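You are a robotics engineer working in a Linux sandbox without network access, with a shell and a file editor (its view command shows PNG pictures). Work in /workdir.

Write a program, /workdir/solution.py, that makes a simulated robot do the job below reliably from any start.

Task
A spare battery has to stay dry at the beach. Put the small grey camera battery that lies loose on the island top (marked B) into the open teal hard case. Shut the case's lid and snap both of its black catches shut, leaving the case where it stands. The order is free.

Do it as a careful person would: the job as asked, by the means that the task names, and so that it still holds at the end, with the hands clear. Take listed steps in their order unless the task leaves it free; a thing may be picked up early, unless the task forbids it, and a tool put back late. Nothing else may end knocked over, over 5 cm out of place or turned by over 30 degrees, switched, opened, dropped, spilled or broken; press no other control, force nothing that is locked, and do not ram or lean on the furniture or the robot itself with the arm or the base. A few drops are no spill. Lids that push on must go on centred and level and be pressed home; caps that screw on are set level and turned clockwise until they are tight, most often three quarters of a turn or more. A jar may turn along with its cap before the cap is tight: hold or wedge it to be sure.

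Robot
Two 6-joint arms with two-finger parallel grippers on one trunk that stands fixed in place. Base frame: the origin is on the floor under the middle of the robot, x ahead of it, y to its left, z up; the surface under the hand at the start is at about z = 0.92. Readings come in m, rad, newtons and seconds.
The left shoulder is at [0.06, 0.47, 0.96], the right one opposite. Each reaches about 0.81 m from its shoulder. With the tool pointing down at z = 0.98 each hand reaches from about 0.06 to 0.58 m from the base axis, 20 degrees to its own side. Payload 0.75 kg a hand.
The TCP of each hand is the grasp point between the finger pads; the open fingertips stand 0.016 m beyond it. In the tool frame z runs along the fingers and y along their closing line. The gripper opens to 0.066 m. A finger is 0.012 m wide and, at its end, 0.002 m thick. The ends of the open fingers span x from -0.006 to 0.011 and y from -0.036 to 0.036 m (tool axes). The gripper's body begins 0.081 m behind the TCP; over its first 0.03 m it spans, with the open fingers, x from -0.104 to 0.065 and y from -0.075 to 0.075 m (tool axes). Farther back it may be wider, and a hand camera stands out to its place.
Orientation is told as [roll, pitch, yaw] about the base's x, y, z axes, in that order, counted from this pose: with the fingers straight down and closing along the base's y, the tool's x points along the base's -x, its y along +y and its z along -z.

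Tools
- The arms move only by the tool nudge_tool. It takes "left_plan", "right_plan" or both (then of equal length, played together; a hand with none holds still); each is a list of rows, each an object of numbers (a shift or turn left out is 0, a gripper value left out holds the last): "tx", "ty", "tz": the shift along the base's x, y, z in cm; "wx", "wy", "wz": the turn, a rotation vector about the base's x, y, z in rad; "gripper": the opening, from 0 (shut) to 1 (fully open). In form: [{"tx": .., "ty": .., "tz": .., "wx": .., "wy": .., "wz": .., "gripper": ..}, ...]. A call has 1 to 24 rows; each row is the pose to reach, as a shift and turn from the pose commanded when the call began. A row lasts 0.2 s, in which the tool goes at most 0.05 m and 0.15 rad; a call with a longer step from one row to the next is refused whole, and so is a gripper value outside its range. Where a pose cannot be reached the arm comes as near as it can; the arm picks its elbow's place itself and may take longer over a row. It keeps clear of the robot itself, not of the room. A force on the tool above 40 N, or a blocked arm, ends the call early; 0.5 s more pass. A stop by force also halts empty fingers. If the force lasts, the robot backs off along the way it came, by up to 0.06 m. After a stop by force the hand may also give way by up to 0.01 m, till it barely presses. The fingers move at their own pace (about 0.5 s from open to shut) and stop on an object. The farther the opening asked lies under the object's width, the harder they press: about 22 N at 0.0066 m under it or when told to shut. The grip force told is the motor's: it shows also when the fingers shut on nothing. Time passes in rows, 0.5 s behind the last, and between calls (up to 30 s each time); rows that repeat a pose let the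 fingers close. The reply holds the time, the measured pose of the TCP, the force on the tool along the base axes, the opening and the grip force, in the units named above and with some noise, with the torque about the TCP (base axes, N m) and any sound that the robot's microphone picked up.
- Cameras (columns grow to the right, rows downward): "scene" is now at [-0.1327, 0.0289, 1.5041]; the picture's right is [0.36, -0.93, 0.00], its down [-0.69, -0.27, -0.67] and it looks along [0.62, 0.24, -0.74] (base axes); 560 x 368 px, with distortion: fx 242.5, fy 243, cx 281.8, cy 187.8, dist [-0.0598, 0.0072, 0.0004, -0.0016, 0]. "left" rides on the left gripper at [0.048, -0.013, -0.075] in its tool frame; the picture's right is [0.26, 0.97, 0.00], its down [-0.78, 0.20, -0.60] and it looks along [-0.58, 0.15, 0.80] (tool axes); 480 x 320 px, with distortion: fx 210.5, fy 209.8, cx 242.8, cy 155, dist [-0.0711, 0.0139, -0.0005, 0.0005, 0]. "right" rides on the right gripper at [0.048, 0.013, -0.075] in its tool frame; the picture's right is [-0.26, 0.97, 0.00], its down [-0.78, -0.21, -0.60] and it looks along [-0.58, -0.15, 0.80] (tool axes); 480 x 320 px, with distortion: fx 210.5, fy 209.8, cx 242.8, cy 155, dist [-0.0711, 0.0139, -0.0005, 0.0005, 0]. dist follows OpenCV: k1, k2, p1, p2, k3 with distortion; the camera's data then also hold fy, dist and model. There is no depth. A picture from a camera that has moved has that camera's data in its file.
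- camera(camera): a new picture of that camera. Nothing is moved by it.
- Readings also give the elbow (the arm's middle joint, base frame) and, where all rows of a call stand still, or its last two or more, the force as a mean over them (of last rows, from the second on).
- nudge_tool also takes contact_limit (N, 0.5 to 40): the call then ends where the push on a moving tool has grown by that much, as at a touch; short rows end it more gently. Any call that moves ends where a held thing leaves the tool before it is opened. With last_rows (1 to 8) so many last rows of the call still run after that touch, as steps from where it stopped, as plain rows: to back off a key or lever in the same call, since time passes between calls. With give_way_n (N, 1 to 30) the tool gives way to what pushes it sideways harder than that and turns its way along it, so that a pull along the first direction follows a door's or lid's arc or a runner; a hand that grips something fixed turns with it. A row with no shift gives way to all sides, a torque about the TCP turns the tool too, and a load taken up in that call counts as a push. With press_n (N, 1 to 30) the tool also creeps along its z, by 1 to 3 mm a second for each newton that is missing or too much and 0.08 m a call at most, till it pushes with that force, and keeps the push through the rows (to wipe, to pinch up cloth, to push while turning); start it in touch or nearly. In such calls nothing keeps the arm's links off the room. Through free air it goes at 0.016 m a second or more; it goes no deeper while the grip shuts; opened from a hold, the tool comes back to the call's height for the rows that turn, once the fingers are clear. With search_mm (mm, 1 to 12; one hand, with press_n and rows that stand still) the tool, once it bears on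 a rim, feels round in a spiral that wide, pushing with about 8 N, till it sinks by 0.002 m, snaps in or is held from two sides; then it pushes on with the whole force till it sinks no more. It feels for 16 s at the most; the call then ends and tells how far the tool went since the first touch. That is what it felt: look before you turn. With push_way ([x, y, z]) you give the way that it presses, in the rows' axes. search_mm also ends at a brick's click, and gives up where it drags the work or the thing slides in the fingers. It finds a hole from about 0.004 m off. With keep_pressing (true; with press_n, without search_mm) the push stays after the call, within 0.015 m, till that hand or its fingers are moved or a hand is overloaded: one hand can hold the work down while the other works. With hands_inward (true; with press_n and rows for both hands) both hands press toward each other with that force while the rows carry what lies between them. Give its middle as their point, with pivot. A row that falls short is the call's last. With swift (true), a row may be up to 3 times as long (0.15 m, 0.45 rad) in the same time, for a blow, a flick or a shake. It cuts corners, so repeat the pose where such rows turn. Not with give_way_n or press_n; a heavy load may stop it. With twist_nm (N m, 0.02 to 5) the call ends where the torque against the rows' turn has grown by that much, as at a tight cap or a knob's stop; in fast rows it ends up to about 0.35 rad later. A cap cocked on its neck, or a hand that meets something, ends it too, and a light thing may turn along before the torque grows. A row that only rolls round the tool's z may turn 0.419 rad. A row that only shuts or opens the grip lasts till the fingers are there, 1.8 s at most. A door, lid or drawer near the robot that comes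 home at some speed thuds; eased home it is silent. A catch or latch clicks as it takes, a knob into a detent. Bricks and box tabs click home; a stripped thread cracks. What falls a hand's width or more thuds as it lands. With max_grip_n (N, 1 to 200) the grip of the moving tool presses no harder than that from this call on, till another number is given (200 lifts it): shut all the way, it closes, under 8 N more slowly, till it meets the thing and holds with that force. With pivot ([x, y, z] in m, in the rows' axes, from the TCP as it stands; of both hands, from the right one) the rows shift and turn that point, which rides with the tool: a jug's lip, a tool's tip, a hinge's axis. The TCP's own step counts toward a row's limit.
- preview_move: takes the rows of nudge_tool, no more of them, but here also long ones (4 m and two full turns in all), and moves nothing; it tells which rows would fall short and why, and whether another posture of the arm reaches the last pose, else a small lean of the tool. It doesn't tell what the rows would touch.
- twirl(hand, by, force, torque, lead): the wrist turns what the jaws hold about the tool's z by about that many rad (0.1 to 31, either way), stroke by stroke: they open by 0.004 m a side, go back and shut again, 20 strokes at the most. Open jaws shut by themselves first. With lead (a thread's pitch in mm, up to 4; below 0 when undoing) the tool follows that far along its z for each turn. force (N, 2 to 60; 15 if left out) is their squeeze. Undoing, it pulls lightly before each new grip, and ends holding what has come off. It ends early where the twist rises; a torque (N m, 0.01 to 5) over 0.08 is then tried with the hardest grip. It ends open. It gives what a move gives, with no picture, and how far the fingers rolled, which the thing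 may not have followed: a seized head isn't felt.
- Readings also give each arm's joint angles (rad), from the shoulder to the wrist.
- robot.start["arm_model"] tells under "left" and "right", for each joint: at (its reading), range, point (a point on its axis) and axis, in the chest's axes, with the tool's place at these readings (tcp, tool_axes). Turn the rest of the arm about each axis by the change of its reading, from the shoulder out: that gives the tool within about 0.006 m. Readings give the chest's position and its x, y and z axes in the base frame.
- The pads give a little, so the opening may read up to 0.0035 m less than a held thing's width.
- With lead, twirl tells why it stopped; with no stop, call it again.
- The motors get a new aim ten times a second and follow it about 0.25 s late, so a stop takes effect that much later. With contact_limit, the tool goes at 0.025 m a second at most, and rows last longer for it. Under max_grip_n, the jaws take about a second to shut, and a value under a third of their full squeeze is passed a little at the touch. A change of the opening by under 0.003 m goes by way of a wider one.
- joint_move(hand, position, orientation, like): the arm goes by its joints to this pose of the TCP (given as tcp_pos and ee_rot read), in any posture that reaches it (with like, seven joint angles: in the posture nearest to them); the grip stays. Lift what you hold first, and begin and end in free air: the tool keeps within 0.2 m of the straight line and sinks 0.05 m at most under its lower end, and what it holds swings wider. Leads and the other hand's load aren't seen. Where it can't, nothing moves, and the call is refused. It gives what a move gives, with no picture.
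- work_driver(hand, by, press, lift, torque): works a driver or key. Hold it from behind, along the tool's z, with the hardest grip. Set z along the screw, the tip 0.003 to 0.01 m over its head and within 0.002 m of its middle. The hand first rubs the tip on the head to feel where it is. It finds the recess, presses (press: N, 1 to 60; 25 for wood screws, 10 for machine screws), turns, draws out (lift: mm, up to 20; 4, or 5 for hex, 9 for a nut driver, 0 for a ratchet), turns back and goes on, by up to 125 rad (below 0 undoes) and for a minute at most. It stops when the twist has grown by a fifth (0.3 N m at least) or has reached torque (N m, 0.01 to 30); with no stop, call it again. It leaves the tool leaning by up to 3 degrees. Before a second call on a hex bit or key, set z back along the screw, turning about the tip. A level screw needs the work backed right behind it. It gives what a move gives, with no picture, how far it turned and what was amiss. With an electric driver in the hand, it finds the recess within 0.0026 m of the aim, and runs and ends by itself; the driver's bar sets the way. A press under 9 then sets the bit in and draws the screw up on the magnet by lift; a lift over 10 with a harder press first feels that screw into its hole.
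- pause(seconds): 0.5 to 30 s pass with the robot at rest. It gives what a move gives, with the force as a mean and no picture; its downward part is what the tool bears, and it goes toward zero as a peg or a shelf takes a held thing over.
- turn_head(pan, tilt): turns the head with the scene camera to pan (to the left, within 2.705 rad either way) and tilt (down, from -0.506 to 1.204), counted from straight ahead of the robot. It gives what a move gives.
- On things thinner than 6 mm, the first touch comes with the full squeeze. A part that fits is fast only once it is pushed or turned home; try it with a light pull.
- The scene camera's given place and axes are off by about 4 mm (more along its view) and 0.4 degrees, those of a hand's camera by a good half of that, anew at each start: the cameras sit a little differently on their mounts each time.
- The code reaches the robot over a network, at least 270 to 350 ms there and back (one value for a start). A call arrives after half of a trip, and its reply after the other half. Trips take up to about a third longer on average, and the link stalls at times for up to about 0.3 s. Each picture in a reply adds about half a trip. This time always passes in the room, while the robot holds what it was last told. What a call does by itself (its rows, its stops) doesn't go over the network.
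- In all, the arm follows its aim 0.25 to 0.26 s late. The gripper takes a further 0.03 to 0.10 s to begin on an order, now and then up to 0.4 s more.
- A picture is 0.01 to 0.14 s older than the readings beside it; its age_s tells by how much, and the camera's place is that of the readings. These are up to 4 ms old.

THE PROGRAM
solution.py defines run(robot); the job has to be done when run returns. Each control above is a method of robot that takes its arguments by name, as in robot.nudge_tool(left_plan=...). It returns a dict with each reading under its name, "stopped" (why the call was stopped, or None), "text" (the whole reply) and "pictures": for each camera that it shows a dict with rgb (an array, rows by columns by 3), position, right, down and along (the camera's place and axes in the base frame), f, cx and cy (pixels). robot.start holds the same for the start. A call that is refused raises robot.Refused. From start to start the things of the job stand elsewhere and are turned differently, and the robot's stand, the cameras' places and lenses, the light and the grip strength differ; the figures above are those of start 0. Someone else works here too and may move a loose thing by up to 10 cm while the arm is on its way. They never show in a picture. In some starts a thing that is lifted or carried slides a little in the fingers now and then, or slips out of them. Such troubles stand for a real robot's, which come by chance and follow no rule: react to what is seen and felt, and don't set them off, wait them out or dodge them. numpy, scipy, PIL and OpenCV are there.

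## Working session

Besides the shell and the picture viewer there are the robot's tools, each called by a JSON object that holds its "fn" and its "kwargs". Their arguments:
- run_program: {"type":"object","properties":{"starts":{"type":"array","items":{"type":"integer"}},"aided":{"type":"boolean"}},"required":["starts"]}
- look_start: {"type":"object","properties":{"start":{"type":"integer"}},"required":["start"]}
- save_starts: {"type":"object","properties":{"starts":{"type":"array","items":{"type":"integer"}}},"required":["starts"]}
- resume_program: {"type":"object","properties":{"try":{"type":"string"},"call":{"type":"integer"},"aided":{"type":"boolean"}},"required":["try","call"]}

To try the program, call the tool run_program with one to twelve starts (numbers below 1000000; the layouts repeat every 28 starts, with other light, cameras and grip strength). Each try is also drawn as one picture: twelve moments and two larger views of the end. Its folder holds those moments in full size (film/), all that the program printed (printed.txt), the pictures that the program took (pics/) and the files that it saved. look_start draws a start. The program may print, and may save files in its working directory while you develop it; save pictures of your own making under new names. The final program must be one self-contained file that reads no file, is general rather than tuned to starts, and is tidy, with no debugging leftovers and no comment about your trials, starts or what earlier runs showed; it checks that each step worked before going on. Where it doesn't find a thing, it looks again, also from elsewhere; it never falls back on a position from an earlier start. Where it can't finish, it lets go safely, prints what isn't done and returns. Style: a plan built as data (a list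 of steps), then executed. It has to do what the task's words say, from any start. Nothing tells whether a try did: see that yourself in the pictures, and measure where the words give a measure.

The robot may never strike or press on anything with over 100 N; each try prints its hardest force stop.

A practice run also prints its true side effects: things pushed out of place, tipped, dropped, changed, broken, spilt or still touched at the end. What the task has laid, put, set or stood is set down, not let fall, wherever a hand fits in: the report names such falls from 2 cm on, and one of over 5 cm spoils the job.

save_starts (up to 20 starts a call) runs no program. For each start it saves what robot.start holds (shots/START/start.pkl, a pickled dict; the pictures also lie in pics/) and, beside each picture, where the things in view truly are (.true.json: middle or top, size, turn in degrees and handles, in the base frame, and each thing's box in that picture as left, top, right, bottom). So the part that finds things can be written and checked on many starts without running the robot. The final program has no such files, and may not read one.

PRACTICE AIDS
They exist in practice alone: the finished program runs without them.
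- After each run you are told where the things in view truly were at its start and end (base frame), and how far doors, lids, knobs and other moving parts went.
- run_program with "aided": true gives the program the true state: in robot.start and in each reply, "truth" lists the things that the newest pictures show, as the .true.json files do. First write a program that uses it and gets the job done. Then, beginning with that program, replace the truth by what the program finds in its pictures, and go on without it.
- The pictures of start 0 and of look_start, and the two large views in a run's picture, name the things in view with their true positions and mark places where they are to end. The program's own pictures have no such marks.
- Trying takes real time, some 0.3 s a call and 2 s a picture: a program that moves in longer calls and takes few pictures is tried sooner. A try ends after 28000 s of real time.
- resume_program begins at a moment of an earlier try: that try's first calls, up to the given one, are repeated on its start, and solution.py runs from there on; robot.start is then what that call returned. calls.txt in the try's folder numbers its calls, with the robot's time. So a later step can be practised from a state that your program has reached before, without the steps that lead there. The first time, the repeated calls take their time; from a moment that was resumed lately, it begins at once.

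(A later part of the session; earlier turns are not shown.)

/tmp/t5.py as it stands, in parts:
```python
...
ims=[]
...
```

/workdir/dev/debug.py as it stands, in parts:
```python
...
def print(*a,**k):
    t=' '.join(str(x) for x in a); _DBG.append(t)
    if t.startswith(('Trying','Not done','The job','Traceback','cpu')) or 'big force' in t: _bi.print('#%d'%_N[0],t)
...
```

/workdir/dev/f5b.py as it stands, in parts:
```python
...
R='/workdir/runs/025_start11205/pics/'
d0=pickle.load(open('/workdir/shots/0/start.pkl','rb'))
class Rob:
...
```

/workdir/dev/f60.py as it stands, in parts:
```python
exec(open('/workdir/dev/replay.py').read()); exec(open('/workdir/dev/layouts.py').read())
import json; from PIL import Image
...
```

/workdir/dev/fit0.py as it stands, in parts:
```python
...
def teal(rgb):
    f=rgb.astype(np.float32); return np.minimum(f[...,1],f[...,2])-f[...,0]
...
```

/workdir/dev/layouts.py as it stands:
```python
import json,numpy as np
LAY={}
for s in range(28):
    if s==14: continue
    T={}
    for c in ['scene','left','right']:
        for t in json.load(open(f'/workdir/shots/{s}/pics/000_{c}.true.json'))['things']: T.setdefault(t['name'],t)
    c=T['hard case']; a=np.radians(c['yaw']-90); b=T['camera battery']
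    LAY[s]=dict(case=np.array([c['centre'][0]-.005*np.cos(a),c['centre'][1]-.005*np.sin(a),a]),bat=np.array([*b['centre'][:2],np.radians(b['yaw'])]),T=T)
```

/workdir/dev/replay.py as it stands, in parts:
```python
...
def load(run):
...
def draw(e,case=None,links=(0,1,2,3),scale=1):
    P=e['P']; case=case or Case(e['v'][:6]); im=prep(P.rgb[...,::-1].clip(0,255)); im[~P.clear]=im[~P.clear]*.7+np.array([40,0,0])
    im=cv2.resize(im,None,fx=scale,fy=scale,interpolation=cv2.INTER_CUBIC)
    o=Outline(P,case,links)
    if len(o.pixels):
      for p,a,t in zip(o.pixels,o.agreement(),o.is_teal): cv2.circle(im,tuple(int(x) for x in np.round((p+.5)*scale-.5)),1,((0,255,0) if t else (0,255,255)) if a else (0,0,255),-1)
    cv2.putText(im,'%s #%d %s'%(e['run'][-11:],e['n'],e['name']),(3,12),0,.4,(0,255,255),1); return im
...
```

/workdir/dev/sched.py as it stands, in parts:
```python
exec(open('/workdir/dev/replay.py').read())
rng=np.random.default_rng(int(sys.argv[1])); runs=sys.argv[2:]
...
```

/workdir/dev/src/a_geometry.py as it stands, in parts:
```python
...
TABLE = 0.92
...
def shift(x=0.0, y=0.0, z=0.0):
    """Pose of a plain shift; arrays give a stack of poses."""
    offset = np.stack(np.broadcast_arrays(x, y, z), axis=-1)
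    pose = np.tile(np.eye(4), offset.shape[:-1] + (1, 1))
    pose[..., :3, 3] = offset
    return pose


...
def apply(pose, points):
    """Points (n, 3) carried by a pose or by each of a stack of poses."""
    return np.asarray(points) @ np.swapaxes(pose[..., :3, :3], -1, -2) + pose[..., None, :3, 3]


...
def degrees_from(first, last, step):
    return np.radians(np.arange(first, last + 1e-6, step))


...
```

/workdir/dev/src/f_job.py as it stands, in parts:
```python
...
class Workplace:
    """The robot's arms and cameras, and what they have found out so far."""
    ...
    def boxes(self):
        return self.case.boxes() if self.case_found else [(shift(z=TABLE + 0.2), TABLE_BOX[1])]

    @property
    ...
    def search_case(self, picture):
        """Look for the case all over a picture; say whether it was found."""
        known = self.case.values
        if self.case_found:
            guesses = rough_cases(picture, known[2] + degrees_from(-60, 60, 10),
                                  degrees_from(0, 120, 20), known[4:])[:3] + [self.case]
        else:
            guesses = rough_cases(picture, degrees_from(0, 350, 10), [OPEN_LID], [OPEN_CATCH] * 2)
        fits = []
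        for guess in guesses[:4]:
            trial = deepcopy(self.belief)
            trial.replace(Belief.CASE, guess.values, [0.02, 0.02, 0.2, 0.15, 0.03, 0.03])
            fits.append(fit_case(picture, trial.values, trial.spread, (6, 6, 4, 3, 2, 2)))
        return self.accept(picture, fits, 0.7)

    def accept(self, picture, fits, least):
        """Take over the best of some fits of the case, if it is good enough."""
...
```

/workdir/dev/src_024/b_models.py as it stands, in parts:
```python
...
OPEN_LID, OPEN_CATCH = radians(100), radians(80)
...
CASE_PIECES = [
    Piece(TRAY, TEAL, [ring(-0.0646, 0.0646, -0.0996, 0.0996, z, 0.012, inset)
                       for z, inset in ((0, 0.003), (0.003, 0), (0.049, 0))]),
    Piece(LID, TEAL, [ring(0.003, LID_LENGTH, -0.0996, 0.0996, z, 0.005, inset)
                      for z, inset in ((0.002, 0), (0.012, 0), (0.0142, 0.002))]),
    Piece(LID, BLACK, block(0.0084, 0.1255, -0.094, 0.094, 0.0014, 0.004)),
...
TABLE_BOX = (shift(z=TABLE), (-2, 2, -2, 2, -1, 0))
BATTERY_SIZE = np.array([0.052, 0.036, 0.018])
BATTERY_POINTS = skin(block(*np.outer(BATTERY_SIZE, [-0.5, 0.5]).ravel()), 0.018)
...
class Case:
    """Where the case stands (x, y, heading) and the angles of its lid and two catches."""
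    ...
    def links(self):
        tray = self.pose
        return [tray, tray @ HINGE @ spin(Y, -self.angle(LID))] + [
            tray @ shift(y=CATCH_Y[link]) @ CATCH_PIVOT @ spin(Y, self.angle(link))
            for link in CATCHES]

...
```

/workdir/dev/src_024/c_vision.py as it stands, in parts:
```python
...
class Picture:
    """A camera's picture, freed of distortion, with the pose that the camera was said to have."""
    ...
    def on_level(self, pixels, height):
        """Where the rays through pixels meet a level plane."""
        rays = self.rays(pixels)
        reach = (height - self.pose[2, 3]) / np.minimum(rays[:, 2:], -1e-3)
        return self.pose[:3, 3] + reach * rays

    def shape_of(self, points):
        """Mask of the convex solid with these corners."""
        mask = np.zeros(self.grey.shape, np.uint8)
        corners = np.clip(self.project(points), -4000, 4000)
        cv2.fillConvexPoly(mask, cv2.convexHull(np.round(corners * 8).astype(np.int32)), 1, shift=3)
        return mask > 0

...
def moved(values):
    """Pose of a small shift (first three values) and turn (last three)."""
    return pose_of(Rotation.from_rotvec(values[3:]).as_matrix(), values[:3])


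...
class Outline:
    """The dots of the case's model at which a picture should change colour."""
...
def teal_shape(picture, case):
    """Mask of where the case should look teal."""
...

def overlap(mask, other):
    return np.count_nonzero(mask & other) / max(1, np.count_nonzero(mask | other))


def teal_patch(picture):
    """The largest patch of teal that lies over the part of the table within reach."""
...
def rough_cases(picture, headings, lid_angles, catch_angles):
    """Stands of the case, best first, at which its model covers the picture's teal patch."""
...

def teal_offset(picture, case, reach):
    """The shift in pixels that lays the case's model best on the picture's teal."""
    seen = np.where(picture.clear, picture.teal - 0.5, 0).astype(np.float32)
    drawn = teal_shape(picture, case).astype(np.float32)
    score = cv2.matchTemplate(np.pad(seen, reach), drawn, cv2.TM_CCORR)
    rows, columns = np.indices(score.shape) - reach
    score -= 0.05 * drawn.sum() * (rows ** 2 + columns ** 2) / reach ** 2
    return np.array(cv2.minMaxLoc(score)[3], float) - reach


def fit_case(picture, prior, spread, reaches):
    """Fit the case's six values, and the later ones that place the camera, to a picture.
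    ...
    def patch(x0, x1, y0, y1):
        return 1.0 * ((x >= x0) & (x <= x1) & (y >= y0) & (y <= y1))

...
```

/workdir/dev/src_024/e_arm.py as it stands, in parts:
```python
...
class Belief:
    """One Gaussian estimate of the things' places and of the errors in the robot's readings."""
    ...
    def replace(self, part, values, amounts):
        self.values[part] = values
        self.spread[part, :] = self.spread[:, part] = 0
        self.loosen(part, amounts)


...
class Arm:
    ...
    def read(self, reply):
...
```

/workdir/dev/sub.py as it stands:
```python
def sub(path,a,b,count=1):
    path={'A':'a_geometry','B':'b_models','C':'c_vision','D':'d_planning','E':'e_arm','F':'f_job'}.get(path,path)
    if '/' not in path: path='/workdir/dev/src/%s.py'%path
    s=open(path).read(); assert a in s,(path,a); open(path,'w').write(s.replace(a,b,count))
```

View /workdir/dev/m.png

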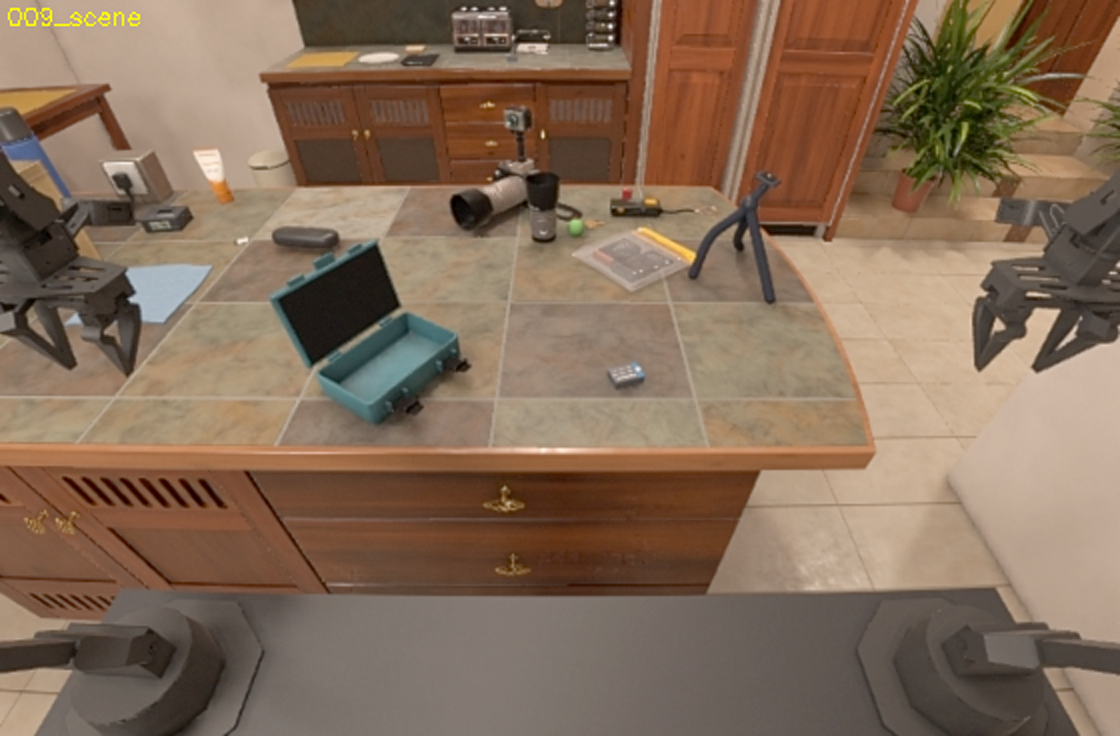

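```bash
cd /workdir; cat > dev/f16.py <<'EOF'
exec(open('/workdir/dev/replay.py').read()); exec(open('/workdir/dev/layouts.py').read())
import json; from PIL import Image
np.set_printoptions(precision=3)
def pic(path):
    d=json.load(open(path+'.json')); d['rgb']=np.array(Image.open(path+'.png').convert('RGB')); return d
P=Picture(pic('/workdir/runs/028_start11216/pics/009_scene')); said=P.pose; P.pose_at=lambda v: said@moved(v[Belief.HEAD])
print('true',LAY[16]['case']); patch=teal_patch(P); print('patch',patch.sum(),'teal',P.teal.sum())
im=P.rgb[...,::-1].clip(0,255).astype(np.uint8).copy(); im[P.teal]=(255,0,255); im[patch]=(0,255,0); ims=[im]
gs=rough_cases(P,degrees_from(0,350,10),[OPEN_LID],[OPEN_CATCH]*2)
for g in gs[:4]:
    b=Belief(); b.replace(Belief.CASE,g.values,[.02,.02,.2,.15,.03,.03]); P.pose=said
    o=overlap(teal_shape(P,g),patch); q,v,s=fit_case(P,b.values,b.spread,(6,6,4,3,2,2)); print(g.values[:3],round(o,2),round(q,2),v[:4])
    P.pose=P.pose_at(v); ims.append(draw(dict(P=P,v=v,run='q%.2f'%q,n=0,name='')))
cv2.imwrite('dev/m.png',np.vstack([np.hstack(ims[:2]),np.hstack(ims[2:4])]).astype(np.uint8))
EOF
python3 dev/f16.py
```

```text
true [ 0.514  0.278 -2.147]
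patch 2048 teal 3044
[0.489 0.296 0.873] 0.67 0.37 [0.485 0.297 0.857 1.717]
[0.491 0.292 0.698] 0.67 0.38 [0.49  0.298 0.822 1.744]
[0.494 0.285 0.524] 0.66 0.45 [0.504 0.275 0.285 1.872]
[0.487 0.296 1.047] 0.66 0.43 [0.507 0.302 0.983 1.826]
```

View /workdir/dev/m.png

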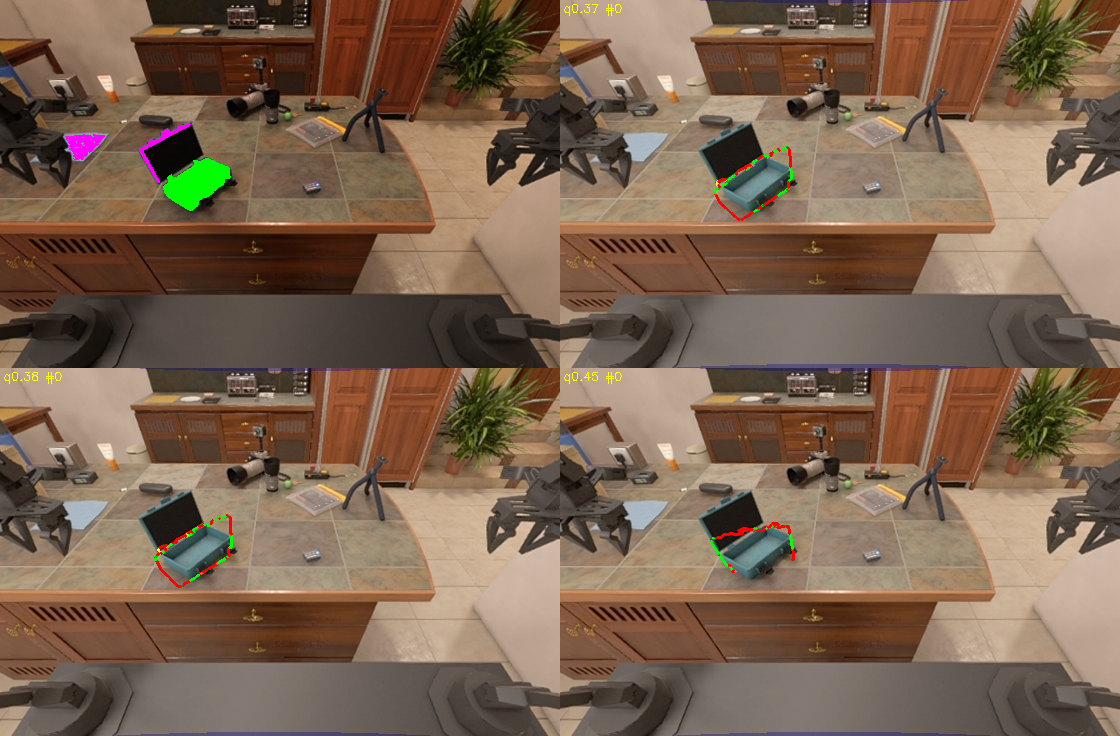

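```bash
cd /workdir; ls shots | wc -l; ls shots | sort -n | tr '\n' ' '; ls runs | wc -l
```

```text
27
0 1 2 3 4 5 6 7 8 9 10 11 12 13 15 16 17 18 19 20 21 22 23 24 25 26 27 100
```

{"fn": "save_starts", "kwargs": {"starts": [28016,28044,28072,28100,28004,28017,28009,28013,28002,28010,28018,28001,28005,28015,28006,28007,28020,28021,28022,28026]}}

```text
shots/28016: start.pkl, pics/000_scene.true.json, pics/000_right.true.json, pics/000_left.true.json
shots/28044: start.pkl, pics/000_scene.true.json, pics/000_right.true.json, pics/000_left.true.json
shots/28072: start.pkl, pics/000_scene.true.json, pics/000_right.true.json, pics/000_left.true.json
shots/28100: start.pkl, pics/000_scene.true.json, pics/000_right.true.json, pics/000_left.true.json
shots/28004: start.pkl, pics/000_scene.true.json, pics/000_right.true.json, pics/000_left.true.json
shots/28017: start.pkl, pics/000_scene.true.json, pics/000_right.true.json, pics/000_left.true.json
shots/28009: start.pkl, pics/000_scene.true.json, pics/000_right.true.json, pics/000_left.true.json
shots/28013: start.pkl, pics/000_scene.true.json, pics/000_right.true.json, pics/000_left.true.json
shots/28002: start.pkl, pics/000_scene.true.json, pics/000_right.true.json, pics/000_left.true.json
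shots/28010: start.pkl, pics/000_scene.true.json, pics/000_right.true.json, pics/000_left.true.json
shots/28018: start.pkl, pics/000_scene.true.json, pics/000_right.true.json, pics/000_left.true.json
shots/28001: start.pkl, pics/000_scene.true.json, pics/000_right.true.json, pics/000_left.true.json
shots/28005: start.pkl, pics/000_scene.true.json, pics/000_right.true.json, pics/000_left.true.json
shots/28015: start.pkl, pics/000_scene.true.json, pics/000_right.true.json, pics/000_left.true.json
shots/28006: start.pkl, pics/000_scene.true.json, pics/000_right.true.json, pics/000_left.true.json
shots/28007: start.pkl, pics/000_scene.true.json, pics/000_right.true.json, pics/000_left.true.json
shots/28020: start.pkl, pics/000_scene.true.json, pics/000_right.true.json, pics/000_left.true.json
shots/28021: start.pkl, pics/000_scene.true.json, pics/000_right.true.json, pics/000_left.true.json
shots/28022: start.pkl, pics/000_scene.true.json, pics/000_right.true.json, pics/000_left.true.json
shots/28026: start.pkl, pics/000_scene.true.json, pics/000_right.true.json, pics/000_left.true.json
```

```bash
cd /workdir; cat > dev/bench_case.py <<'EOF'
exec(open('/workdir/dev/replay.py').read()); exec(open('/workdir/dev/layouts.py').read())
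import json,os; from PIL import Image
def pic(path):
    d=json.load(open(path[:-4]+'.json')); d['rgb']=np.array(Image.open(path).convert('RGB')); return d
def dataset():
    D=[]; seen=set()
    for r in sorted(glob.glob('/workdir/runs/*_start*'))[::-1]:
        s=int(r.split('start')[-1]); fs=sorted(glob.glob(r+'/pics/*scene.png'))
        if s in seen or len(fs)<2 or int(os.path.basename(r)[:3])<14 or int(os.path.basename(fs[1])[:3])>13: continue
        seen.add(s); D.append((s,'run',pic(fs[1])))
    for r in sorted(glob.glob('/workdir/shots/*')):
        D.append((int(os.path.basename(r)),'shot',pickle.load(open(r+'/start.pkl','rb'))['pictures']['scene']))
    return D
def spoil(d,rng):
    im=d['rgb'].astype(np.float32)*rng.uniform(.7,1.2)*(1+rng.uniform(-.05,.05,3))
    im=cv2.GaussianBlur(im,(0,0),rng.uniform(.1,.8))+rng.normal(size=im.shape)*rng.uniform(0,3)
    return {**d,'rgb':im.clip(0,255).astype(np.uint8)}
wrap=lambda a:(a+pi)%(2*pi)-pi
def picture(d):
    P=Picture(d); said=P.pose; P.pose_at=lambda v: said@moved(v[Belief.HEAD]); return P
EOF
cat > dev/bc1.py <<'EOF'
exec(open('/workdir/dev/bench_case.py').read())
part=int(sys.argv[1]); rng=np.random.default_rng(part); out=[]
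for s,kind,d in dataset()[part::2]:
    for aug in (0,1):
        P=picture(spoil(d,rng) if aug else d); t=LAY[s%28]['case']; gs=rough_cases(P,degrees_from(0,350,10),[OPEN_LID],[OPEN_CATCH]*2)
        rank=next((i for i,g in enumerate(gs) if abs(wrap(g.values[2]-t[2]))<radians(16)),99); q=e=0
        if rank<99:
            b=Belief(); b.replace(Belief.CASE,gs[rank].values,[.02,.02,.2,.15,.03,.03]); q,v,_=fit_case(P,b.values,b.spread,(6,6,4,3,2,2)); e=np.hypot(*(v[:2]-t[:2]))
        out.append((s,kind,aug,rank,q,e))
pickle.dump(out,open('/tmp/bc%d.pkl'%part,'wb'))
EOF
cat > dev/bc1_sum.py <<'EOF'
import pickle,numpy as np
o=sum((pickle.load(open('/tmp/bc%d.pkl'%i,'rb')) for i in (0,1)),[])
for kind in ('run','shot'):
  for aug in (0,1):
    a=[x for x in o if x[1]==kind and x[2]==aug]
    print(kind,aug,len(a),'q quartiles',np.percentile([x[4] for x in a],[0,10,50]).round(2),'odd:',' '.join('%d(L%d) r%d q%.2f e%.0f;'%(x[0],x[0]%28,x[3],x[4],x[5]*1e3) for x in a if x[3]>1 or x[4]<.78)[:1200])
EOF
export OMP_NUM_THREADS=1 OPENBLAS_NUM_THREADS=1
timeout 570 python3 dev/bc1.py 0 & timeout 570 python3 dev/bc1.py 1; wait; python3 dev/bc1_sum.py
```

```text
run 0 41 q quartiles [0.83 0.9  0.96] odd: 11216(L16) r6 q0.95 e6;
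run 1 41 q quartiles [0.78 0.88 0.96] odd: 11218(L18) r0 q0.78 e8; 11216(L16) r8 q0.95 e3; 11217(L17) r2 q0.90 e7;
shot 0 47 q quartiles [0.81 0.86 0.95] odd: 28004(L4) r3 q0.89 e6;
shot 1 47 q quartiles [0.38 0.84 0.93] odd: 4(L4) r9 q0.38 e303; 28018(L18) r6 q0.86 e4; 28021(L21) r6 q0.92 e10;
```

```bash
cd /workdir; grep -n "overlap(\|teal_patch(" dev/src/*.py; python3 - <<'EOF'
import sys; sys.path.insert(0,'/workdir/dev')
from sub import sub
s=open('/workdir/dev/src/c_vision.py').read()
a=s.index('def overlap(mask, other):'); b=s.index('def teal_offset(')
s=s[:a]+'''def teal_patches(picture):
    """The larger patches of teal over the part of the table within reach, and where they lie."""
    labels, count = ndimage.label(ndimage.binary_dilation(picture.teal, iterations=3))
    for label in 1 + np.argsort(-np.bincount(labels.ravel(), minlength=count + 1)[1:])[:6]:
        patch = picture.teal & picture.clear & (labels == label)
        if patch.sum() > 300:
            middle = picture.on_level(np.argwhere(patch).mean(axis=0)[::-1], TABLE + 0.05)[0, :2]
            if 0.1 < middle[X] < 0.95 and abs(middle[Y]) < 0.65:
                yield patch, middle


def rough_cases(picture, headings, lid_angles, catch_angles):
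    """Stands of the case, best first, at which its model covers a patch of teal and little else."""
    scored = []
    for (patch, middle), heading, lid in product(teal_patches(picture), headings, lid_angles):
        case = Case(np.r_[middle, heading, lid, catch_angles])
        for _ in range(2):
            drawn = cv2.moments(teal_shape(picture, case).astype(np.uint8), True)
            pixel = np.array([drawn["m10"], drawn["m01"]]) / max(drawn["m00"], 1)
            case.values[:2] += middle - picture.on_level(pixel, TABLE + 0.05)[0, :2]
        shape = teal_shape(picture, case)
        scored.append((np.sum(shape & picture.teal) / np.sum(shape | patch), case))
    return [case for _, case in sorted(scored, key=lambda pair: -pair[0])]


'''+s[b:]
open('/workdir/dev/src/c_vision.py','w').write(s)
sub('F','''            guesses = rough_cases(picture, known[2] + degrees_from(-60, 60, 10),
                                  degrees_from(0, 120, 20), known[4:])[:3] + [self.case]
''','''            guesses = [self.case] + rough_cases(picture, known[2] + degrees_from(-60, 60, 10),
                                                degrees_from(0, 120, 20), known[4:])
''')
sub('F','''        for guess in guesses[:4]:
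''','''        for guess in guesses[:24]:
''')
sub('F','''            fits.append(fit_case(picture, trial.values, trial.spread, (6, 6, 4, 3, 2, 2)))
''','''            fits.append(fit_case(picture, trial.values, trial.spread, (6, 6, 4, 3, 2, 2)))
            if len(fits) >= 4 and max(quality for quality, _, _ in fits) > 0.8:
                break
''')
sub('F','''        return self.case.boxes() if self.case_found else [(shift(z=TABLE + 0.2), TABLE_BOX[1])]
''','''        return self.case.boxes() if self.case_found else [ROOM_FOR_CASE]
''')
sub('B','''BATTERY_SIZE = ''','''ROOM_FOR_CASE = (shift(z=TABLE), (0.22, 1, -0.6, 0.6, 0, 0.2))  # kept clear until it is found
BATTERY_SIZE = ''')
EOF
cat > dev/bc2.py <<'EOF'
exec(open('/workdir/dev/bench_case.py').read())
d0=pickle.load(open('/workdir/shots/0/start.pkl','rb'))
class Rob: start=d0
part=int(sys.argv[1]); rng=np.random.default_rng(part); out=[]
acc=Workplace.accept; last=[]
def accept(s,p,fits,least): last[:]=fits; return acc(s,p,fits,least)
Workplace.accept=accept
for s,kind,d in dataset()[part::2]:
    for aug in (0,1):
        P=picture(spoil(d,rng) if aug else d); t=LAY[s%28]['case']; W=Workplace(Rob); ok=W.search_case(P); v=W.case.values
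        right=[np.hypot(*(f[1][:2]-t[:2]))<.025 and abs(wrap(f[1][2]-t[2]))<.1 for f in last]
        out.append((s,kind,aug,ok,len(last),max([f[0] for f in last],default=0),np.hypot(*(v[:2]-t[:2])),abs(wrap(v[2]-t[2])),max([f[0] for f,r in zip(last,right) if not r],default=0),right.index(True) if any(right) else 99))
pickle.dump(out,open('/tmp/bc%d.pkl'%part,'wb'))
EOF
cat > dev/bc2_sum.py <<'EOF'
import pickle,numpy as np
o=sum((pickle.load(open('/tmp/bc%d.pkl'%i,'rb')) for i in (0,1)),[])
for kind in ('run','shot'):
  for aug in (0,1):
    a=[x for x in o if x[1]==kind and x[2]==aug]
    print(kind,aug,len(a),'found',sum(x[3] for x in a),'min q %.2f max err %.0f mm %.1f deg, best wrong q %.2f'%(min(x[5] for x in a),1e3*max(x[6] for x in a),np.degrees(max(x[7] for x in a)),max(x[8] for x in a)),'odd:',' '.join('%d(L%d) n%d first right %d q%.2f;'%(x[0],x[0]%28,x[4],x[9],x[5]) for x in a if x[4]>4 or x[9]>1)[:1200])
EOF
export OMP_NUM_THREADS=1 OPENBLAS_NUM_THREADS=1
timeout 570 python3 dev/bc2.py 0 & timeout 570 python3 dev/bc2.py 1; wait; python3 dev/bc2_sum.py
```

```text
dev/src/c_vision.py:186:def overlap(mask, other):
dev/src/c_vision.py:190:def teal_patch(picture):
dev/src/c_vision.py:205:    patch = teal_patch(picture)
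dev/src/c_vision.py:216:        scored.append((overlap(teal_shape(picture, case), patch), case))
run 0 41 found 41 min q 0.85 max err 18 mm 1.2 deg, best wrong q 0.74 odd: 11216(L16) n6 first right 5 q0.95;
run 1 41 found 41 min q 0.80 max err 16 mm 1.3 deg, best wrong q 0.51 odd: 11216(L16) n8 first right 7 q0.94;
shot 0 47 found 47 min q 0.81 max err 15 mm 0.9 deg, best wrong q 0.56 odd: 
shot 1 47 found 46 min q 0.45 max err 580 mm 141.0 deg, best wrong q 0.89 odd: 4(L4) n24 first right 99 q0.45; 28018(L18) n7 first right 6 q0.86; 28021(L21) n6 first right 5 q0.92;
```

```bash
cd /workdir; cat > dev/bc3.py <<'EOF'
exec(open('/workdir/dev/bench_case.py').read())
o=sum((pickle.load(open('/tmp/bc%d.pkl'%i,'rb')) for i in (0,1)),[])
odd={(x[0],x[1],x[2]) for x in o if x[8]>.6 or not x[3]}; print([x for x in o if (x[0],x[1],x[2]) in odd])
d0=pickle.load(open('/workdir/shots/0/start.pkl','rb'))
class Rob: start=d0
acc=Workplace.accept; last=[]
def accept(s,p,fits,least): last[:]=fits; return acc(s,p,fits,least)
Workplace.accept=accept; D=dataset(); ims=[]; keep=[]
for part in (0,1):
    rng=np.random.default_rng(part)
    for s,kind,d in D[part::2]:
        for aug in (0,1):
            dd=spoil(d,rng) if aug else d
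            if (s,kind,aug) not in odd: continue
            keep.append((s,dd)); P=picture(dd); t=LAY[s%28]['case']; W=Workplace(Rob); W.search_case(P)
            im=P.rgb[...,::-1].clip(0,255).astype(np.uint8).copy(); im[P.teal]=(255,0,255)
            q,v,_=max([f for f in last if not(np.hypot(*(f[1][:2]-t[:2]))<.025 and abs(wrap(f[1][2]-t[2]))<.1)],key=lambda f:f[0]); P.pose=P.pose_at(v)
            print(s,[round(float(f[0]),2) for f in last],(v[:3]-t)*[1e3,1e3,57],np.degrees(v[3]),Outline(P,Case(v[:6])).is_teal.sum())
            ims.append(np.hstack([im,draw(dict(P=P,v=v,run='%d q%.2f'%(s,q),n=0,name=''))])[:260])
pickle.dump(keep,open('/tmp/oddpics.pkl','wb'))
cv2.imwrite('dev/m.png',np.vstack(ims[:4]).astype(np.uint8))
EOF
python3 dev/bc3.py | cut -c1-600
```

```text
[(1019, 'run', 0, np.True_, 4, np.float64(1.0), np.float64(0.01205051723565849), np.float64(0.006779763020155372), np.float64(0.7401315789473685), 0), (4, 'shot', 1, np.False_, 24, np.float64(0.4521452145214521), np.float64(0.5800724972878522), np.float64(2.4609142453120043), np.float64(0.4521452145214521), 99), (28018, 'shot', 1, np.True_, 7, np.float64(0.8628841607565012), np.float64(0.003886416474932489), np.float64(0.009477109767548342), np.float64(0.6359447004608295), 6), (28021, 'shot', 1, np.True_, 6, np.float64(0.9187358916478555), np.float64(0.010487136943462523), np.float64(0.0041964
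1019 [1.0, 1.0, 1.0, 0.74] [10.2 16.7 -5.9] 101.4917644677796 304
4 [0.37, 0.35, 0.39, 0.37, 0.29, 0.32, 0.36, 0.34, 0.34, 0.38, 0.35, 0.34, 0.33, 0.31, 0.35, 0.41, 0.43, 0.35, 0.45, 0.31, 0.43, 0.29, 0.34, 0.33] [130.6 284.2 205. ] 97.04251465267338 303
28018 [0.62, 0.63, 0.64, 0.42, 0.44, 0.46, 0.86] [  6.6   1.3 179. ] 100.8461356911424 217
28021 [0.53, 0.63, 0.7, 0.46, 0.45, 0.92] [  4.3 -14.6 537.4] 102.29879209707117 266
9 [0.92, 0.92, 0.89, 0.87] [257.9 566.1 440.5] 100.0 123
```

View /workdir/dev/m.png

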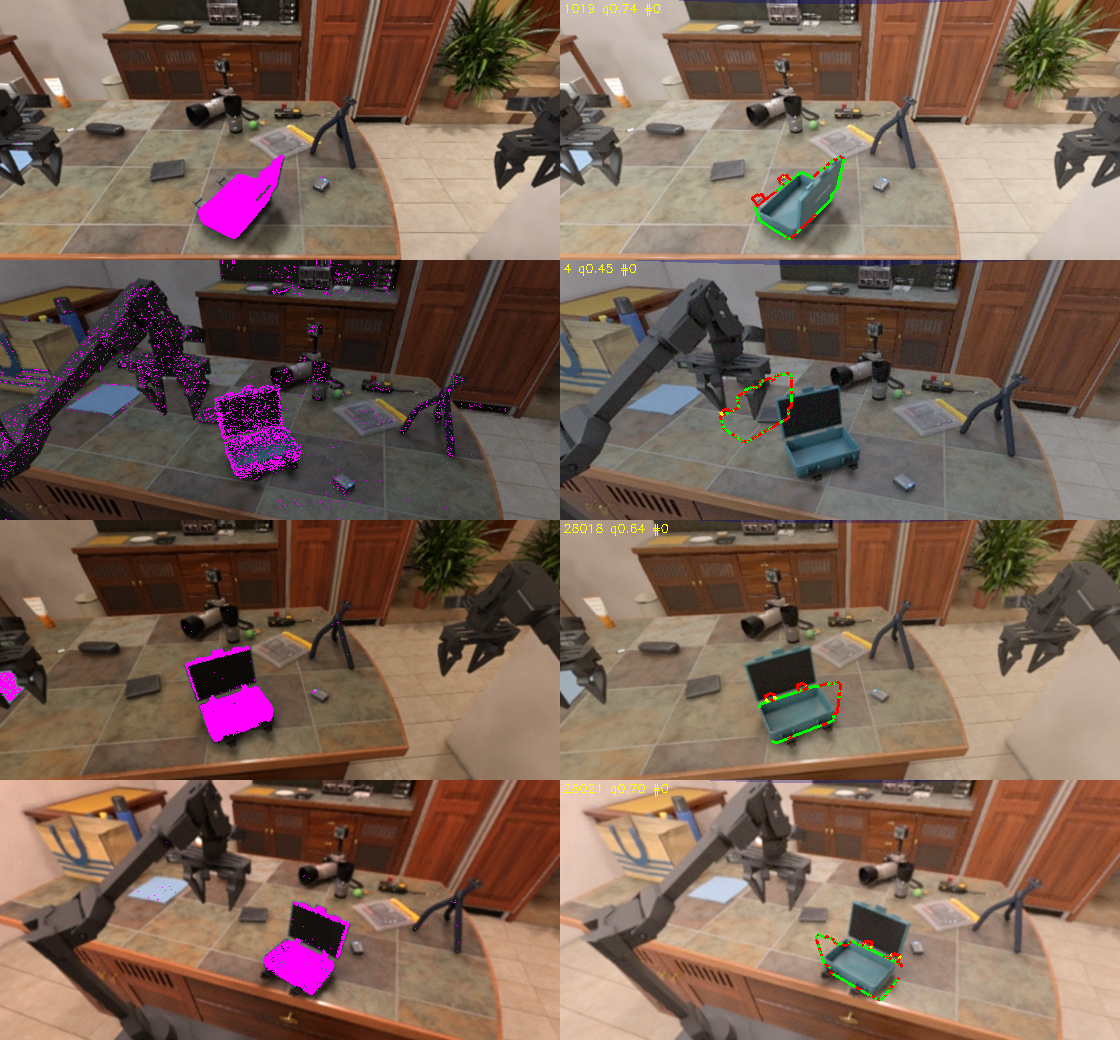

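```bash
cd /workdir; cat > dev/bc4.py <<'EOF'
exec(open('/workdir/dev/bench_case.py').read())
rows=[]
D=dataset()+[(s,'odd',d) for s,d in pickle.load(open('/tmp/oddpics.pkl','rb')) if s==4]
for s,kind,d in D:
    P=picture(d); c=Case(np.r_[LAY[s%28]['case'],OPEN_LID,OPEN_CATCH,OPEN_CATCH]); sh=ndimage.binary_erosion(teal_shape(P,c),iterations=4)
    tot=3*P.grey+30; far=~ndimage.binary_dilation(teal_shape(P,c),iterations=12)
    m=lambda x:np.median(x[sh]); k=P.blue-.3*P.cyan/tot
    lid=c.links()[1]; lin=ndimage.binary_erosion(P.shape_of(apply(lid,CASE_PIECES[2].corners))&~teal_shape(P,c),iterations=4)
    lab=ndimage.label(ndimage.binary_dilation(P.teal,iterations=3))[0]; main=np.bincount(lab[sh]).argmax()
    rows.append((s,kind,P.teal[sh].mean(),(P.teal&far).sum(),(P.teal&far&(lab==main)).sum(),m(P.cyan/tot),m(k),np.std(k[sh]),m(P.grey),np.median(P.grey[lin])/m(P.grey) if lin.sum()>50 else np.nan))
print('start kind covered stray joined cyan blue-excess(<.02) noise grey lining/teal')
for key,rev in ((2,0),(3,1),(5,0),(6,1)):
    for r in sorted(rows,key=lambda r:r[key],reverse=bool(rev))[:4]: print('%d %s %.2f %d %d %.3f %.3f %.3f %.0f %.2f'%r)
    print()
print('lining',np.nanpercentile([r[-1] for r in rows],[0,50,100]))
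EOF
python3 dev/bc4.py
```

```text
start kind covered stray joined cyan blue-excess(<.02) noise grey lining/teal
4 odd 0.40 4630 1438 0.144 0.027 0.034 43 0.15
4 shot 0.79 119 10 0.146 0.010 0.012 58 0.17
11211 run 0.92 94 0 0.092 -0.026 0.009 61 nan
11 shot 0.93 168 0 0.110 -0.030 0.009 51 nan

4 odd 0.40 4630 1438 0.144 0.027 0.034 43 0.15
28002 shot 1.00 1543 0 0.125 -0.032 0.008 58 0.17
11209 run 1.00 1483 0 0.104 -0.026 0.007 95 0.33
1 run 1.00 1139 0 0.114 -0.040 0.008 67 0.17

20 shot 0.98 990 0 0.091 -0.042 0.010 40 nan
20 run 0.97 463 0 0.091 -0.042 0.010 40 nan
11211 run 0.92 94 0 0.092 -0.026 0.009 61 nan
24 shot 1.00 123 0 0.095 -0.014 0.007 90 0.41

4 odd 0.40 4630 1438 0.144 0.027 0.034 43 0.15
4 shot 0.79 119 10 0.146 0.010 0.012 58 0.17
11217 run 1.00 8 0 0.117 0.004 0.014 81 0.16
11201 run 0.98 7 0 0.129 0.004 0.013 78 0.18

lining [0.1 0.2 0.4]
```

{"fn": "save_starts", "kwargs": {"starts": [56000,56001,56002,56003,56004,56005,56006,56007,56008,56009,56010,56011,56012,56013,56015,56016,56017,56018,56019,56020]}}

```text
shots/56000: start.pkl, pics/000_scene.true.json, pics/000_right.true.json, pics/000_left.true.json
shots/56001: start.pkl, pics/000_scene.true.json, pics/000_right.true.json, pics/000_left.true.json
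shots/56002: start.pkl, pics/000_scene.true.json, pics/000_right.true.json, pics/000_left.true.json
shots/56003: start.pkl, pics/000_scene.true.json, pics/000_right.true.json, pics/000_left.true.json
shots/56004: start.pkl, pics/000_scene.true.json, pics/000_right.true.json, pics/000_left.true.json
shots/56005: start.pkl, pics/000_scene.true.json, pics/000_right.true.json, pics/000_left.true.json
shots/56006: start.pkl, pics/000_scene.true.json, pics/000_right.true.json, pics/000_left.true.json
shots/56007: start.pkl, pics/000_scene.true.json, pics/000_right.true.json, pics/000_left.true.json
shots/56008: start.pkl, pics/000_scene.true.json, pics/000_right.true.json, pics/000_left.true.json
shots/56009: start.pkl, pics/000_scene.true.json, pics/000_right.true.json, pics/000_left.true.json
shots/56010: start.pkl, pics/000_scene.true.json, pics/000_right.true.json, pics/000_left.true.json
shots/56011: start.pkl, pics/000_scene.true.json, pics/000_right.true.json, pics/000_left.true.json
shots/56012: start.pkl, pics/000_scene.true.json, pics/000_right.true.json, pics/000_left.true.json
shots/56013: start.pkl, pics/000_scene.true.json, pics/000_right.true.json, pics/000_left.true.json
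shots/56015: start.pkl, pics/000_scene.true.json, pics/000_right.true.json, pics/000_left.true.json
shots/56016: start.pkl, pics/000_scene.true.json, pics/000_right.true.json, pics/000_left.true.json
shots/56017: start.pkl, pics/000_scene.true.json, pics/000_right.true.json, pics/000_left.true.json
shots/56018: start.pkl, pics/000_scene.true.json, pics/000_right.true.json, pics/000_left.true.json
shots/56019: start.pkl, pics/000_scene.true.json, pics/000_right.true.json, pics/000_left.true.json
shots/56020: start.pkl, pics/000_scene.true.json, pics/000_right.true.json, pics/000_left.true.json
```

{"fn": "save_starts", "kwargs": {"starts": [56021,56022,56023,56024,56025,56026,56027,84000,84001,84002,84003,84004,84005,84006,84007,84008,84009,84010,84011,84012]}}

```text
shots/56021: start.pkl, pics/000_scene.true.json, pics/000_right.true.json, pics/000_left.true.json
shots/56022: start.pkl, pics/000_scene.true.json, pics/000_right.true.json, pics/000_left.true.json
shots/56023: start.pkl, pics/000_scene.true.json, pics/000_right.true.json, pics/000_left.true.json
shots/56024: start.pkl, pics/000_scene.true.json, pics/000_right.true.json, pics/000_left.true.json
shots/56025: start.pkl, pics/000_scene.true.json, pics/000_right.true.json, pics/000_left.true.json
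shots/56026: start.pkl, pics/000_scene.true.json, pics/000_right.true.json, pics/000_left.true.json
shots/56027: start.pkl, pics/000_scene.true.json, pics/000_right.true.json, pics/000_left.true.json
shots/84000: start.pkl, pics/000_scene.true.json, pics/000_right.true.json, pics/000_left.true.json
shots/84001: start.pkl, pics/000_scene.true.json, pics/000_right.true.json, pics/000_left.true.json
shots/84002: start.pkl, pics/000_scene.true.json, pics/000_right.true.json, pics/000_left.true.json
shots/84003: start.pkl, pics/000_scene.true.json, pics/000_right.true.json, pics/000_left.true.json
shots/84004: start.pkl, pics/000_scene.true.json, pics/000_right.true.json, pics/000_left.true.json
shots/84005: start.pkl, pics/000_scene.true.json, pics/000_right.true.json, pics/000_left.true.json
shots/84006: start.pkl, pics/000_scene.true.json, pics/000_right.true.json, pics/000_left.true.json
shots/84007: start.pkl, pics/000_scene.true.json, pics/000_right.true.json, pics/000_left.true.json
shots/84008: start.pkl, pics/000_scene.true.json, pics/000_right.true.json, pics/000_left.true.json
shots/84009: start.pkl, pics/000_scene.true.json, pics/000_right.true.json, pics/000_left.true.json
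shots/84010: start.pkl, pics/000_scene.true.json, pics/000_right.true.json, pics/000_left.true.json
shots/84011: start.pkl, pics/000_scene.true.json, pics/000_right.true.json, pics/000_left.true.json
shots/84012: start.pkl, pics/000_scene.true.json, pics/000_right.true.json, pics/000_left.true.json
```

{"fn": "save_starts", "kwargs": {"starts": [84013,84015,84016,84017,84018,84019,84020,84021,84022,84023,84024,84025,84026,84027,112004,112016,112017,112018,112021,112013]}}

```text
shots/84013: start.pkl, pics/000_scene.true.json, pics/000_right.true.json, pics/000_left.true.json
shots/84015: start.pkl, pics/000_scene.true.json, pics/000_right.true.json, pics/000_left.true.json
shots/84016: start.pkl, pics/000_scene.true.json, pics/000_right.true.json, pics/000_left.true.json
shots/84017: start.pkl, pics/000_scene.true.json, pics/000_right.true.json, pics/000_left.true.json
shots/84018: start.pkl, pics/000_scene.true.json, pics/000_right.true.json, pics/000_left.true.json
shots/84019: start.pkl, pics/000_scene.true.json, pics/000_right.true.json, pics/000_left.true.json
shots/84020: start.pkl, pics/000_scene.true.json, pics/000_right.true.json, pics/000_left.true.json
shots/84021: start.pkl, pics/000_scene.true.json, pics/000_right.true.json, pics/000_left.true.json
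shots/84022: start.pkl, pics/000_scene.true.json, pics/000_right.true.json, pics/000_left.true.json
shots/84023: start.pkl, pics/000_scene.true.json, pics/000_right.true.json, pics/000_left.true.json
shots/84024: start.pkl, pics/000_scene.true.json, pics/000_right.true.json, pics/000_left.true.json
shots/84025: start.pkl, pics/000_scene.true.json, pics/000_right.true.json, pics/000_left.true.json
shots/84026: start.pkl, pics/000_scene.true.json, pics/000_right.true.json, pics/000_left.true.json
shots/84027: start.pkl, pics/000_scene.true.json, pics/000_right.true.json, pics/000_left.true.json
shots/112004: start.pkl, pics/000_scene.true.json, pics/000_right.true.json, pics/000_left.true.json
shots/112016: start.pkl, pics/000_scene.true.json, pics/000_right.true.json, pics/000_left.true.json
shots/112017: start.pkl, pics/000_scene.true.json, pics/000_right.true.json, pics/000_left.true.json
shots/112018: start.pkl, pics/000_scene.true.json, pics/000_right.true.json, pics/000_left.true.json
shots/112021: start.pkl, pics/000_scene.true.json, pics/000_right.true.json, pics/000_left.true.json
shots/112013: start.pkl, pics/000_scene.true.json, pics/000_right.true.json, pics/000_left.true.json
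```

```bash
cd /workdir; cat > dev/bc5.py <<'EOF'
exec(open('/workdir/dev/bench_case.py').read())
rows=[]; D=dataset()
for i,(s,kind,d) in enumerate(D):
    P=picture(d); c=Case(np.r_[LAY[s%28]['case'],OPEN_LID,OPEN_CATCH,OPEN_CATCH]); sh=ndimage.binary_erosion(teal_shape(P,c),iterations=4)
    tot=3*P.grey+30; far=~ndimage.binary_dilation(teal_shape(P,c),iterations=12)
    table=far&P.shape_of(np.array([[.36,-.35,TABLE],[.36,.45,TABLE],[.7,-.35,TABLE],[.7,.45,TABLE]]))&P.clear
    cy=P.cyan/tot; k=P.blue-.3*cy; cs=ndimage.uniform_filter(cy,5)
    rows.append((s,kind,np.median(cy[sh]),np.median(k[sh]),np.percentile(k[sh],90),np.median(cy[table]),np.percentile(cs[table],97),P.teal[table].mean(),P.teal[sh].mean(),np.median(P.grey[table]),i))
print(len(rows),'start kind | case cyan, blue-excess med, p90 | table cyan med, p97, teal share | covered | grey')
for key,rev in ((2,0),(3,1),(6,1),(9,0)):
    for r in sorted(rows,key=lambda r:r[key],reverse=bool(rev))[:4]: print('%d %s | %.3f %.3f %.3f | %.3f %.3f %.3f | %.2f | %.0f'%r[:-1])
    print()
a=np.array([r[2:-1] for r in rows]); np.set_printoptions(precision=3); print(a.mean(0),a.std(0))
pick=[sorted(rows,key=lambda r:r[k],reverse=bool(rev))[j][-1] for k,rev,j in ((2,0,0),(3,1,0),(6,1,1),(9,0,0))]
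ims=[]
for i in pick:
    P=picture(D[i][2]); im=P.rgb[...,::-1].clip(0,255).astype(np.uint8); m=im.copy(); m[P.teal]=(255,0,255); ims.append(np.hstack([im,m])[40:280])
cv2.imwrite('dev/m.png',np.vstack(ims))
EOF
python3 dev/bc5.py
```

```text
148 start kind | case cyan, blue-excess med, p90 | table cyan med, p97, teal share | covered | grey
56027 shot | 0.087 -0.014 -0.009 | -0.125 -0.058 0.000 | 1.00 | 100
84020 shot | 0.089 -0.040 -0.022 | -0.109 -0.065 0.000 | 0.93 | 90
84024 shot | 0.091 -0.027 -0.022 | -0.128 -0.103 0.001 | 1.00 | 119
20 shot | 0.091 -0.042 -0.025 | -0.113 -0.062 0.001 | 0.98 | 109

4 shot | 0.146 0.010 0.022 | -0.035 -0.008 0.000 | 0.79 | 97
11217 run | 0.117 0.004 0.012 | -0.064 -0.038 0.000 | 1.00 | 101
11201 run | 0.129 0.004 0.012 | -0.066 -0.010 0.000 | 0.98 | 105
8 shot | 0.128 0.001 0.008 | -0.082 -0.017 0.000 | 1.00 | 118

84026 shot | 0.170 -0.022 -0.014 | -0.061 -0.001 0.000 | 1.00 | 107
28010 shot | 0.152 -0.001 0.009 | -0.064 -0.004 0.000 | 1.00 | 124
4 shot | 0.146 0.010 0.022 | -0.035 -0.008 0.000 | 0.79 | 97
11201 run | 0.129 0.004 0.012 | -0.066 -0.010 0.000 | 0.98 | 105

28022 shot | 0.133 -0.015 -0.008 | -0.087 -0.043 0.001 | 1.00 | 80
84010 shot | 0.132 -0.029 -0.021 | -0.124 -0.060 0.001 | 1.00 | 83
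56021 shot | 0.147 -0.018 -0.008 | -0.071 -0.023 0.000 | 1.00 | 84
11215 run | 0.139 -0.042 -0.034 | -0.120 -0.088 0.001 | 1.00 | 84

[  0.127  -0.022  -0.014  -0.103  -0.054   0.001   0.989 106.032] [ 0.017  0.011  0.011  0.019  0.024  0.001  0.026 12.374]
```

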